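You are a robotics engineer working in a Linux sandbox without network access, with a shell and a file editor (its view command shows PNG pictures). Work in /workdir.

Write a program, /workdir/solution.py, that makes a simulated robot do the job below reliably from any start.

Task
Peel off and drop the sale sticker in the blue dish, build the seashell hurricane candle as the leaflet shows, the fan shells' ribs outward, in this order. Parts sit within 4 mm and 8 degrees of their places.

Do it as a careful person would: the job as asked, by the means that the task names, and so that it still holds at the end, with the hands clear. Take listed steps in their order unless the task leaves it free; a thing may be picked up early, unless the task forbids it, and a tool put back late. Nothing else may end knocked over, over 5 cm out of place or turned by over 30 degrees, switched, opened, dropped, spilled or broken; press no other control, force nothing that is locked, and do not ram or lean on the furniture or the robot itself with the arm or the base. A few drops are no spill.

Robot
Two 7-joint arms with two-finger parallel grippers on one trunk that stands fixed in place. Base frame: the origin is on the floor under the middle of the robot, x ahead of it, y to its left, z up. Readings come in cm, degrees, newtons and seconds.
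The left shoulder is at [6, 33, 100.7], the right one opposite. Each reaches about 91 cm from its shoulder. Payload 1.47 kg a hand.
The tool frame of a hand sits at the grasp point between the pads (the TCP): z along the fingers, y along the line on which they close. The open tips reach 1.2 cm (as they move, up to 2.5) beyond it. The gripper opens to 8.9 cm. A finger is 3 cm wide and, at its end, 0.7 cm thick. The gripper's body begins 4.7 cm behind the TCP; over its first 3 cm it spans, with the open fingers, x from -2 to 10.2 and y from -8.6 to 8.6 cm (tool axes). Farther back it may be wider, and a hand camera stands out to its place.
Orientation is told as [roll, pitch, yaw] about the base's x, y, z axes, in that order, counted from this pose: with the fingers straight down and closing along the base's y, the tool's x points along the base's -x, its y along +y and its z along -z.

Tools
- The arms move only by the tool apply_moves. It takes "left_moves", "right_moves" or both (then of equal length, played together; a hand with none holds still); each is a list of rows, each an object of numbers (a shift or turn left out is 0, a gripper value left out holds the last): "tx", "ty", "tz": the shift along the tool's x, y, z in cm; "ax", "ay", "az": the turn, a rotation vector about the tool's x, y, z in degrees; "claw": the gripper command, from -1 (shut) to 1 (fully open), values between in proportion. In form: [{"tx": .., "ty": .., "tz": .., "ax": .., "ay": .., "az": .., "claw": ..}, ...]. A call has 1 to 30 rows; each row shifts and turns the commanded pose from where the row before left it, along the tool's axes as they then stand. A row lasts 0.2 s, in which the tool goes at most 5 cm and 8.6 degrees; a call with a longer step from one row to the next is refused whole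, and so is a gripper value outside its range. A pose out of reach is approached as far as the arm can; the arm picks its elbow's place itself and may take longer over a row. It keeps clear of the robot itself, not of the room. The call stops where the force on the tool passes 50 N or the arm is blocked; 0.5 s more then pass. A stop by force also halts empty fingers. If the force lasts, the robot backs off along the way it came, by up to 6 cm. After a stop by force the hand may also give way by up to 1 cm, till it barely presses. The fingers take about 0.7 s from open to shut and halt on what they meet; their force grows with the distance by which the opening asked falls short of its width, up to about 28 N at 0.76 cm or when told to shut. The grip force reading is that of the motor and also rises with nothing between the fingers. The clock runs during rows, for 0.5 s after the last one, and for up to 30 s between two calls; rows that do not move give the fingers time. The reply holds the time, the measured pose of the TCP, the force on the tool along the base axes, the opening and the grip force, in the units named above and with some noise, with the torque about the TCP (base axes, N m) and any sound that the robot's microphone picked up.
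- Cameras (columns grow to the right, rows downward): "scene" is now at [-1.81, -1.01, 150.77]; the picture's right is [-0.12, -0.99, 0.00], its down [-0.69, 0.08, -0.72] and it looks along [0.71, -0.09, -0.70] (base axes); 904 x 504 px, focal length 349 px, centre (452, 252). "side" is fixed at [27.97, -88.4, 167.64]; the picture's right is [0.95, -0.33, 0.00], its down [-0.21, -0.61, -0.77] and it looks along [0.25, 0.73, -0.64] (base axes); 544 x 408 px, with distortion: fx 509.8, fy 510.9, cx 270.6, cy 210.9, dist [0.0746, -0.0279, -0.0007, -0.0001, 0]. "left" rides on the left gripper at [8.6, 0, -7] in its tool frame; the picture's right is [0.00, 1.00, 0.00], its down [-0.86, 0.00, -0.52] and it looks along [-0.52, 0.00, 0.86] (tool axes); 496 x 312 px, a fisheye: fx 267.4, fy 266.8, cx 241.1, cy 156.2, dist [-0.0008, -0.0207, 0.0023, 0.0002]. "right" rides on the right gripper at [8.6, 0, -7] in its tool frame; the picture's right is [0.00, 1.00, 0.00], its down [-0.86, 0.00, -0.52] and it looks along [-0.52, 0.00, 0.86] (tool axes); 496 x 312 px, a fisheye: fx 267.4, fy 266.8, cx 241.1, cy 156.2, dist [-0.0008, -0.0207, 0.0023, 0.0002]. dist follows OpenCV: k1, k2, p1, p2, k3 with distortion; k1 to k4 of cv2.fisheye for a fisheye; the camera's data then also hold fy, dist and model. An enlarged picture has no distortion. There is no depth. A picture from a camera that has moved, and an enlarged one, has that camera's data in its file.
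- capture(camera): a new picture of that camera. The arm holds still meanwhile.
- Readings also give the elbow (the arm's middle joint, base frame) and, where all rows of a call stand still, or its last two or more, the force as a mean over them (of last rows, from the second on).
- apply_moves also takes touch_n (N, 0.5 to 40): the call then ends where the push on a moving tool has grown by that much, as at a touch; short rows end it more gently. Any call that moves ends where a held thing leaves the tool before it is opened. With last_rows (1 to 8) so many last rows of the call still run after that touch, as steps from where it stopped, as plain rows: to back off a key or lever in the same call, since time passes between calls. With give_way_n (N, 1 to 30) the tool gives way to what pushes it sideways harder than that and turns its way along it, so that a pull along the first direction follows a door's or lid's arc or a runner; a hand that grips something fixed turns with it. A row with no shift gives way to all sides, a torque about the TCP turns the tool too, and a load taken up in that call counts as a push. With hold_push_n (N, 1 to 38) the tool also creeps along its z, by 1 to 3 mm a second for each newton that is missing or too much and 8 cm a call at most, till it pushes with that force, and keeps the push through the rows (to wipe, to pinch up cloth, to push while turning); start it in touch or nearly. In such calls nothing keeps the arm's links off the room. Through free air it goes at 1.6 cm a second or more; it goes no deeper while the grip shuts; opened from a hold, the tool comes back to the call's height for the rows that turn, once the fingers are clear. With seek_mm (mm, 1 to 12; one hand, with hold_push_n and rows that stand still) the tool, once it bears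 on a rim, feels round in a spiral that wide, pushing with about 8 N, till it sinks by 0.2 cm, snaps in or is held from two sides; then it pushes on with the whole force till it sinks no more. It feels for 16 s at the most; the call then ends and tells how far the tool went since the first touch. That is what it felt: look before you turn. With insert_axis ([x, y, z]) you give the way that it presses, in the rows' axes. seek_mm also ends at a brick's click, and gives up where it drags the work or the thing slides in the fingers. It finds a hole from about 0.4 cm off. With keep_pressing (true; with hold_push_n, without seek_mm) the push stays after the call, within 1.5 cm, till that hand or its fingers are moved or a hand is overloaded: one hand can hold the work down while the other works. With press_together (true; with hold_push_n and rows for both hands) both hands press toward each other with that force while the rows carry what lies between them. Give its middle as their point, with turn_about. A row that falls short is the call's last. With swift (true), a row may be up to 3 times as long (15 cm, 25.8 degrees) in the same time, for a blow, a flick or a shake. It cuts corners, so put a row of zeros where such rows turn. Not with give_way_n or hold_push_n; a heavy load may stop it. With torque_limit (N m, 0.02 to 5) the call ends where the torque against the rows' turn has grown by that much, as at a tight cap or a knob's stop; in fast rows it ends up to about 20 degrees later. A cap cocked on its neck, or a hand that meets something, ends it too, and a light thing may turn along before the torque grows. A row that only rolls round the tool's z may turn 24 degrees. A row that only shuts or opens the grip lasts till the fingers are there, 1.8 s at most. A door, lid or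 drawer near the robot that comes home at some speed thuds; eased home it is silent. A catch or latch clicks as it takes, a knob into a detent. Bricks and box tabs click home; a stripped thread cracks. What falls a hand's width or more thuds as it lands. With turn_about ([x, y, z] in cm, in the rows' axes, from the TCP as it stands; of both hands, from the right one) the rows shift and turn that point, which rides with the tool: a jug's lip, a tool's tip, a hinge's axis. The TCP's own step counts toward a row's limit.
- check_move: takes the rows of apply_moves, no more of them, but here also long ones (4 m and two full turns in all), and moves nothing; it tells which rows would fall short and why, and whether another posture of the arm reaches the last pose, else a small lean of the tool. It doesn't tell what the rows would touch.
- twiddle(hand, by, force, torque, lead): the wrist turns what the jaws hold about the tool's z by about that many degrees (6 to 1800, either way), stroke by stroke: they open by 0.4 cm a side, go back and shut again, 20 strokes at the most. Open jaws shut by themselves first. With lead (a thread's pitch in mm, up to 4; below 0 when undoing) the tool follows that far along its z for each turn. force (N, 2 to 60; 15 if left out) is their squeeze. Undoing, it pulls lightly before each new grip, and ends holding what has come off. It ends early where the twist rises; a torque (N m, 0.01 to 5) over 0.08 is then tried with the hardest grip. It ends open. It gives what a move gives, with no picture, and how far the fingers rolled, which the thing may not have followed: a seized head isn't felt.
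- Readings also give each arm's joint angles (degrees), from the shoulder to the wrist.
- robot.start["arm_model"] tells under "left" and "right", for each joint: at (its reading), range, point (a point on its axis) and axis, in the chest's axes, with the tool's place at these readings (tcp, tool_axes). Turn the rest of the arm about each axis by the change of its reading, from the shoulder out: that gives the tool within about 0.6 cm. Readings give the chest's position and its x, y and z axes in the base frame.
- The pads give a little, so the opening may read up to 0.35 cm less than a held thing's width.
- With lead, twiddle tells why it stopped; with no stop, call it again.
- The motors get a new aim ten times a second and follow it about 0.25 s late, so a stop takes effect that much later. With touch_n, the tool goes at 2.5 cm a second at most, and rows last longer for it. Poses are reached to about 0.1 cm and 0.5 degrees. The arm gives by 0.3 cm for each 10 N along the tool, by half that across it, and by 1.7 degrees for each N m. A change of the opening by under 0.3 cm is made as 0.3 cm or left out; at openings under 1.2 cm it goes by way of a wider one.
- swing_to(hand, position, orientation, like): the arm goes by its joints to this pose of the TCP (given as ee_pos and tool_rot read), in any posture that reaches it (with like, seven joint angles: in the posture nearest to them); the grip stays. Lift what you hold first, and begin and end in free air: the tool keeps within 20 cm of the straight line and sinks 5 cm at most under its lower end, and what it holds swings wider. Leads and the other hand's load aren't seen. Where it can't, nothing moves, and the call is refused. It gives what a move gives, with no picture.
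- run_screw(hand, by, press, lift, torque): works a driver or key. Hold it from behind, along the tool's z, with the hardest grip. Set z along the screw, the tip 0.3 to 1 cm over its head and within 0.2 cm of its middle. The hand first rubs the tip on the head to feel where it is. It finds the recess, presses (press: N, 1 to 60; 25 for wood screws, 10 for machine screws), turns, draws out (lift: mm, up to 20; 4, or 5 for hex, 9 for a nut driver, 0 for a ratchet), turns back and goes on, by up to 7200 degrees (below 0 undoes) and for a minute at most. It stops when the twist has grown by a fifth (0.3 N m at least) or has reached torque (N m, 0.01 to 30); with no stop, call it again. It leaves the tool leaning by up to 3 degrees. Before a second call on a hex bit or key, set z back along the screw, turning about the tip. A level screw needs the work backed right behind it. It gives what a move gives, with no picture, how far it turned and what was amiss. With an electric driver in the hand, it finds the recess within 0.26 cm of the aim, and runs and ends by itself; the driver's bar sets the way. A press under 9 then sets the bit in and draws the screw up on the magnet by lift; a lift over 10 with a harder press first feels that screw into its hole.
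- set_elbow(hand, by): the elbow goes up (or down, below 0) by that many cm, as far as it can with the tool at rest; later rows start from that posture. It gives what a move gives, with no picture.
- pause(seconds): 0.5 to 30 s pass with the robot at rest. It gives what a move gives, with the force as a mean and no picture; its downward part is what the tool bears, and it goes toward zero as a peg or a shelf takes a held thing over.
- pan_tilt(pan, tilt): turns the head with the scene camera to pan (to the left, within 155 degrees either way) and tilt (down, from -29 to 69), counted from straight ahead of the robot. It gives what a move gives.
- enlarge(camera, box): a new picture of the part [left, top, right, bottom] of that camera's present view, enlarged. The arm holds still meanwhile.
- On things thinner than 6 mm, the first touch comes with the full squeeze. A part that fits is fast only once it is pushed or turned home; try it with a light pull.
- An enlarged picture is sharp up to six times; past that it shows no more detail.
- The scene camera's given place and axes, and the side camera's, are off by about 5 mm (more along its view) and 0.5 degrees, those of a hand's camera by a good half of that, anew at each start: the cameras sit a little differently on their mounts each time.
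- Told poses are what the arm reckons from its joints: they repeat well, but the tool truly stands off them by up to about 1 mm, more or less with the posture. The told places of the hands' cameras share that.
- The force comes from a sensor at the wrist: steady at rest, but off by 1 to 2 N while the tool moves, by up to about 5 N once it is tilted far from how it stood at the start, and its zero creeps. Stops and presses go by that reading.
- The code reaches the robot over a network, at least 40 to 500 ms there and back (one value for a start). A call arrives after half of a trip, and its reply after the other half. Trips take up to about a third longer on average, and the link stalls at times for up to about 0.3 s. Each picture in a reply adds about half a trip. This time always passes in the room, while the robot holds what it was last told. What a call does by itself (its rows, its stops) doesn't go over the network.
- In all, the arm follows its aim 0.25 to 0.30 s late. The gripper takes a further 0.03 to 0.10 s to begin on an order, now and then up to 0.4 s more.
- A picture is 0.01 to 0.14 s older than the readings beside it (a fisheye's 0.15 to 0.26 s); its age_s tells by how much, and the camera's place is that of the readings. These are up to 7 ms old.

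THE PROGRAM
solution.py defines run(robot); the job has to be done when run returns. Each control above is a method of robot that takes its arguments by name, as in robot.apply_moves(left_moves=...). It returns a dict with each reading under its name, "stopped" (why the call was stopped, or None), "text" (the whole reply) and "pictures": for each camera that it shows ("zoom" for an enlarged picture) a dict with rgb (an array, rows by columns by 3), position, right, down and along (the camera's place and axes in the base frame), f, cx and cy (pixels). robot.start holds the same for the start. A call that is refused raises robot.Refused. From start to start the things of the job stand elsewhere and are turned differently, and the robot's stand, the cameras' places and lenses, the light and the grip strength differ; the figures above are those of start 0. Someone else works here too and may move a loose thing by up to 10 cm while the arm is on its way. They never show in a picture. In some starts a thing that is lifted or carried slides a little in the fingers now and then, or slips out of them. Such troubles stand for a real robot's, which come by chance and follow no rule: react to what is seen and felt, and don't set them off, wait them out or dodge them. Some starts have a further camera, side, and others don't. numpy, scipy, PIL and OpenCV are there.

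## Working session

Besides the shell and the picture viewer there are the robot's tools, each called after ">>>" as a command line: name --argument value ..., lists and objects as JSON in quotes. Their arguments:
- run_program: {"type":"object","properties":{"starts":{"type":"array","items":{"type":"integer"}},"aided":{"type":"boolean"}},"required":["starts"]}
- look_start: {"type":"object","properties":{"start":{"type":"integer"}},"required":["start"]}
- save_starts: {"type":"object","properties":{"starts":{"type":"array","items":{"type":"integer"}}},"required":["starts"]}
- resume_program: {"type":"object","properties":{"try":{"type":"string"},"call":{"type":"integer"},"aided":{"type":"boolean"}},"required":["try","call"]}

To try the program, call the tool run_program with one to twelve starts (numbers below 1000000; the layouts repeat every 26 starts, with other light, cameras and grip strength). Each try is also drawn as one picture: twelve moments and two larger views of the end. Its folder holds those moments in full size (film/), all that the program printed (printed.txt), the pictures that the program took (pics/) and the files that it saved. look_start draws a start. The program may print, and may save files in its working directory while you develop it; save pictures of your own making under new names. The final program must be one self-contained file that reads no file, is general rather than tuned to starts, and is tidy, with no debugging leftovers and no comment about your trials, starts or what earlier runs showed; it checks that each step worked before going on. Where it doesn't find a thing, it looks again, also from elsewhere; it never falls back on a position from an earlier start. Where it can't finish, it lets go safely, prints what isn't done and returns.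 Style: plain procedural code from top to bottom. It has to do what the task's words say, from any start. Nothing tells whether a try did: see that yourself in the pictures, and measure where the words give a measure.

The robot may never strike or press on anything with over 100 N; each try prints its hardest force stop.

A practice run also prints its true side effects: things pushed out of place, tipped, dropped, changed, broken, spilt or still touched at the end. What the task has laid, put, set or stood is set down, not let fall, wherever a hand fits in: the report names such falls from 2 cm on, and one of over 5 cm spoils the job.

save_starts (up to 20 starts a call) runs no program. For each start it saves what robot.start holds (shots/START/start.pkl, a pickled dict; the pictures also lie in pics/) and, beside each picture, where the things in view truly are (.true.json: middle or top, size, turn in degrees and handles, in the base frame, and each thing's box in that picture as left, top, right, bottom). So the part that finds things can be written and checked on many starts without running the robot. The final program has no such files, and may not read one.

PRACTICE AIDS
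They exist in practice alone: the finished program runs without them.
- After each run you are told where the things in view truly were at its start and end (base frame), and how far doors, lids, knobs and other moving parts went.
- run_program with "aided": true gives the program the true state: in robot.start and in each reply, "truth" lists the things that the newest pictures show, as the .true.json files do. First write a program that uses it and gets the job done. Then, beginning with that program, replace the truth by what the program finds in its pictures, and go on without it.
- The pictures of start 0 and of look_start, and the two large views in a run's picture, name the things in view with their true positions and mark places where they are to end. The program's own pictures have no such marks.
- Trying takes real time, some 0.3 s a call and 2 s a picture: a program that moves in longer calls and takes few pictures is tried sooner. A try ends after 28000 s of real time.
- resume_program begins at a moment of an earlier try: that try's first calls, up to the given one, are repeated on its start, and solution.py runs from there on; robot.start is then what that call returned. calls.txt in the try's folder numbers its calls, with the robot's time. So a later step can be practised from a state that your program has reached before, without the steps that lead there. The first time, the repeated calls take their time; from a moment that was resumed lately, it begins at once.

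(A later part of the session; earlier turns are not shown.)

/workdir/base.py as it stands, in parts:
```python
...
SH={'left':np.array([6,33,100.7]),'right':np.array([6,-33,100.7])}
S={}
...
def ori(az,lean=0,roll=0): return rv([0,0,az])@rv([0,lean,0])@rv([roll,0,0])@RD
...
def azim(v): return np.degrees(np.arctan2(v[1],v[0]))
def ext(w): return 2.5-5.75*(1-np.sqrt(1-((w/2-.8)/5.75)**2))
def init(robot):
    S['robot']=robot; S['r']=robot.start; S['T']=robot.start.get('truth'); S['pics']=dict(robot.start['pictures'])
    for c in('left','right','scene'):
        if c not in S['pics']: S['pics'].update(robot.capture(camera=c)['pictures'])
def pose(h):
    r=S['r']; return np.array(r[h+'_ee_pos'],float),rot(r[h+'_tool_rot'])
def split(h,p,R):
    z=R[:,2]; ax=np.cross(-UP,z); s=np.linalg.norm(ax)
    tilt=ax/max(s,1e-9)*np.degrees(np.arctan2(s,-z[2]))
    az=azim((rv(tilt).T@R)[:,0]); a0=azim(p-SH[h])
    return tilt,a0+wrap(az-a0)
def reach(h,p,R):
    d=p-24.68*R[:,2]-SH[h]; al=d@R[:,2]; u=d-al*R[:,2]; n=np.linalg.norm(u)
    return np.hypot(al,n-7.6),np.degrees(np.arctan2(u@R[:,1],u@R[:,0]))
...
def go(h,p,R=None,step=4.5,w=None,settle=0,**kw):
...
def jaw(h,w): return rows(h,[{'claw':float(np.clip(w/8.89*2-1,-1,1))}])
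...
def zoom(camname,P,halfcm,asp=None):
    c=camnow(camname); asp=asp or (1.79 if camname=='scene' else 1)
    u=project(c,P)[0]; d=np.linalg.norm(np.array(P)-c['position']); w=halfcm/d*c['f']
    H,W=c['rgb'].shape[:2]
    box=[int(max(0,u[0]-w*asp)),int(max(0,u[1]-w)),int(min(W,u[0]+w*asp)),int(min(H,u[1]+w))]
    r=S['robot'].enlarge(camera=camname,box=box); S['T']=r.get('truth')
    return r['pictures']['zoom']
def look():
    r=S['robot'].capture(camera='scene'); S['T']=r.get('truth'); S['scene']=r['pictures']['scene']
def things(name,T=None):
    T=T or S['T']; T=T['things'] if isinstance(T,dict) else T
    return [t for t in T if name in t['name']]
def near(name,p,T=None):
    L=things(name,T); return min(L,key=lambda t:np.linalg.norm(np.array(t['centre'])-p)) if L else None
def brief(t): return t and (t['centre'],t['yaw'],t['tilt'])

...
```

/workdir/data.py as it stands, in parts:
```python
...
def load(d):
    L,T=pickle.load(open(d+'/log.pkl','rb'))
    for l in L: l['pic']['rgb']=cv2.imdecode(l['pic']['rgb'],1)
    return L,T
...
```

View /workdir/v/a.png

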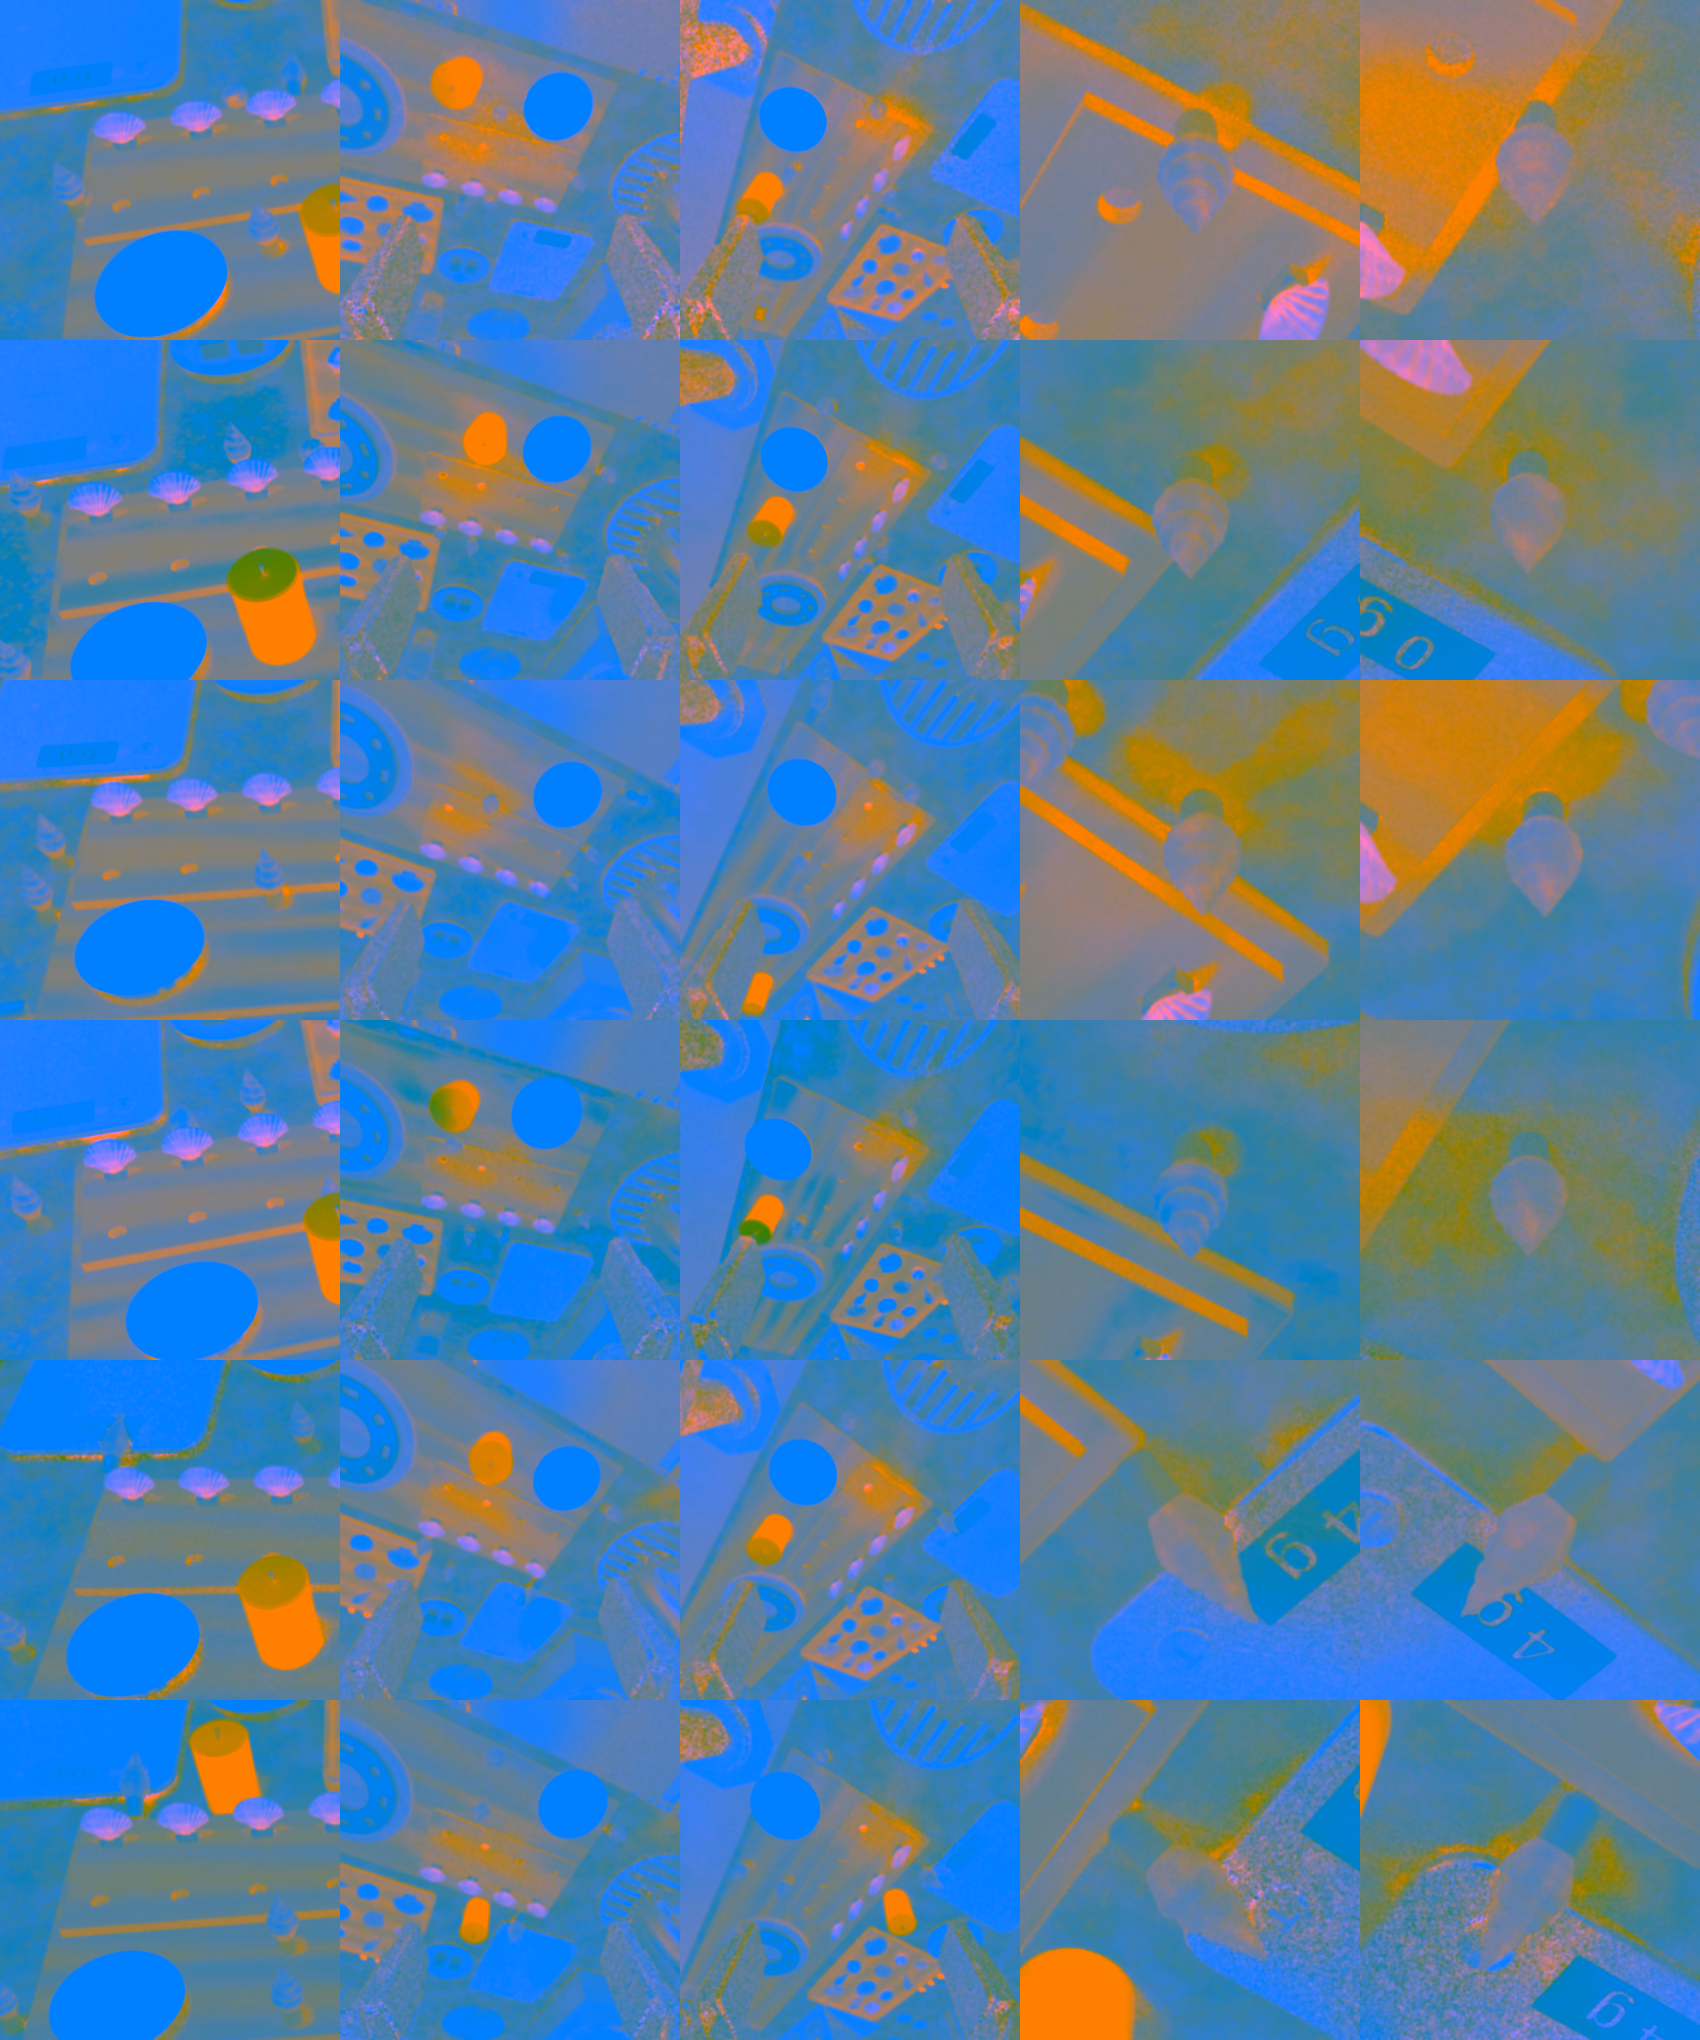

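```bash
cd /workdir; cat > ex7.py <<'E'
def run(robot):
    init(robot)
    go('left',[24,44,118],ori(100)); go('right',[24,-44,118],ori(-100))
    bed=np.array(things('wax bed',robot.start['truth'])[0]['centre'])
    S['r']=robot.pan_tilt(pan=float(azim(bed)),tilt=46); look()
    known=[t for t in things('') if 'size' in t]
    C=lambda t:np.array(t['centre'])
    def now(): return [t for t in things('',S['r']['truth']) if 'size' in t]
    def watch(tag,held=None):
        for k,t in enumerate(known):
            if k==held or 'sticker' in t['name']: continue
            n=near(t['name'],C(t),now())
            if n and np.linalg.norm(C(n)-C(t))>.6:
                others=[o for o in known if o is not t and o['name']==t['name']]
                c=[a for a in now() if a['name']==t['name'] and all(np.linalg.norm(C(a)-C(o))>.6 for o in others)]
                if c: print('MOVED',tag,'t',S['r']['time'],t['name'],brief(t),'->',brief(c[0]),'L',pose('left')[0],'R',pose('right')[0]); known[k]=c[0]
    order=[]
    for name,n in(('small glass',1),('fan shell',3),('spiral',2),('candle',1),('chimney',1)):
        ks=[k for k,t in enumerate(known) if name in t['name'] and t['tilt']<3 and min(reach(h,np.r_[C(t)[:2],C(t)[2]+4],ori(90))[0] for h in SH)<63]
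        order+=ks[:n]
    last=None
    for k in order:
        t=known[k]; name=t['name']; h=min(SH,key=lambda h:reach(h,C(t),ori(90))[0])
        if last and last!=h: go(last,[24,44*(1 if last=='left' else -1),118],ori(100*(1 if last=='left' else -1))); look()
        last=h; R=ori(-90 if h=='left' else 90)
        w,dz,off,cl={'small glass':(7.2,1.6+ext(5.6),0,0),'pink fan shell':(2.2,2.8,0,0),'brown spiral shell':(3.2,1.7,0,0),'tall orange candle':(6,2.4+ext(4.5),0,4.3),'glass chimney':(3,6,-6.25,0)}[name]
        if 'glass' in name and 'small' in name: R=min((ori(t['yaw']+90),ori(t['yaw']+270)),key=lambda R:abs(reach(h,C(t),R)[1]))
        for rep in range(3):
            t=known[k]; p=C(t)+[off,0,dz]
            go(h,np.r_[pose(h)[0][:2],max(112,pose(h)[0][2])]); go(h,np.r_[p[:2],112],R,w=w); watch('way'); go(h,p+[0,0,5.5]); watch('hover')
            if known[k] is t: break
        r=go(h,p,R,touch_n=5); watch('down')
        if r['stopped'] or known[k] is not t: print('blocked',name); go(h,p+[0,0,8]); continue
        jaw(h,cl); o0=S['r'][h+'_opening']
        def rel():
            c=near(name,pose(h)[0]-[off,0,dz],now()); return C(c)-pose(h)[0],c['tilt']
        r0=rel(); lost=False
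        for tag,d in(('lift',[0,0,4]),('lift2',[0,0,11]),('out',[-8,0,11]),('side',[-8,6,11]),('back',[0,0,11]),('low',[0,0,2.5])):
            r=go(h,p+d); r1=rel(); watch(tag,k)
            if r['stopped'] or np.linalg.norm(r1[0]-r0[0])>.19 or abs(r1[1]-r0[1])>2:
                print('SLIDE',name,tag,'t',r['time'],r1[0]-r0[0],r0[1],r1[1],'open',o0,r[h+'_opening'],(r['stopped'] or '')[:120],[l for l in r['text'].split('\n') if 'sound' in l or 'hear' in l]); r0=r1
                if np.linalg.norm(r1[0])>12 or r[h+'_opening']<o0*.5: lost=True; break
        if lost:
            robot.pause(seconds=1); S['r']=robot.pause(seconds=.5); print('LOST',[brief(a) for a in now() if a['name']==name]); zoom('scene',p-[0,0,4],12); look()
            jaw(h,w); known[:]=now(); break
        go(h,p-[0,0,.2],step=.4,touch_n=4); jaw(h,w); go(h,p+[0,0,7]); known[k]=near(name,C(t),now())
    print('done',[known[k]['name'][-9:] for k in order if k<len(known)])
E
cat base.py ex7.py > solution.py; python3 - <<'E'
import pickle,numpy as np
st=pickle.load(open('/workdir/shots/0/start.pkl','rb'))
print(st['arm_model']['left']['range'],st['arm_model']['right']['range'])
E
```

```text
[[-175.0, 175.0], [-116.0, 118.0], [-175.0, 175.0], [-3.0, 181.0], [-175.0, 175.0], [-95.0, 178.0], [-175.0, 175.0]] [[-175.0, 175.0], [-116.0, 118.0], [-175.0, 175.0], [-3.0, 181.0], [-175.0, 175.0], [-95.0, 178.0], [-175.0, 175.0]]
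```

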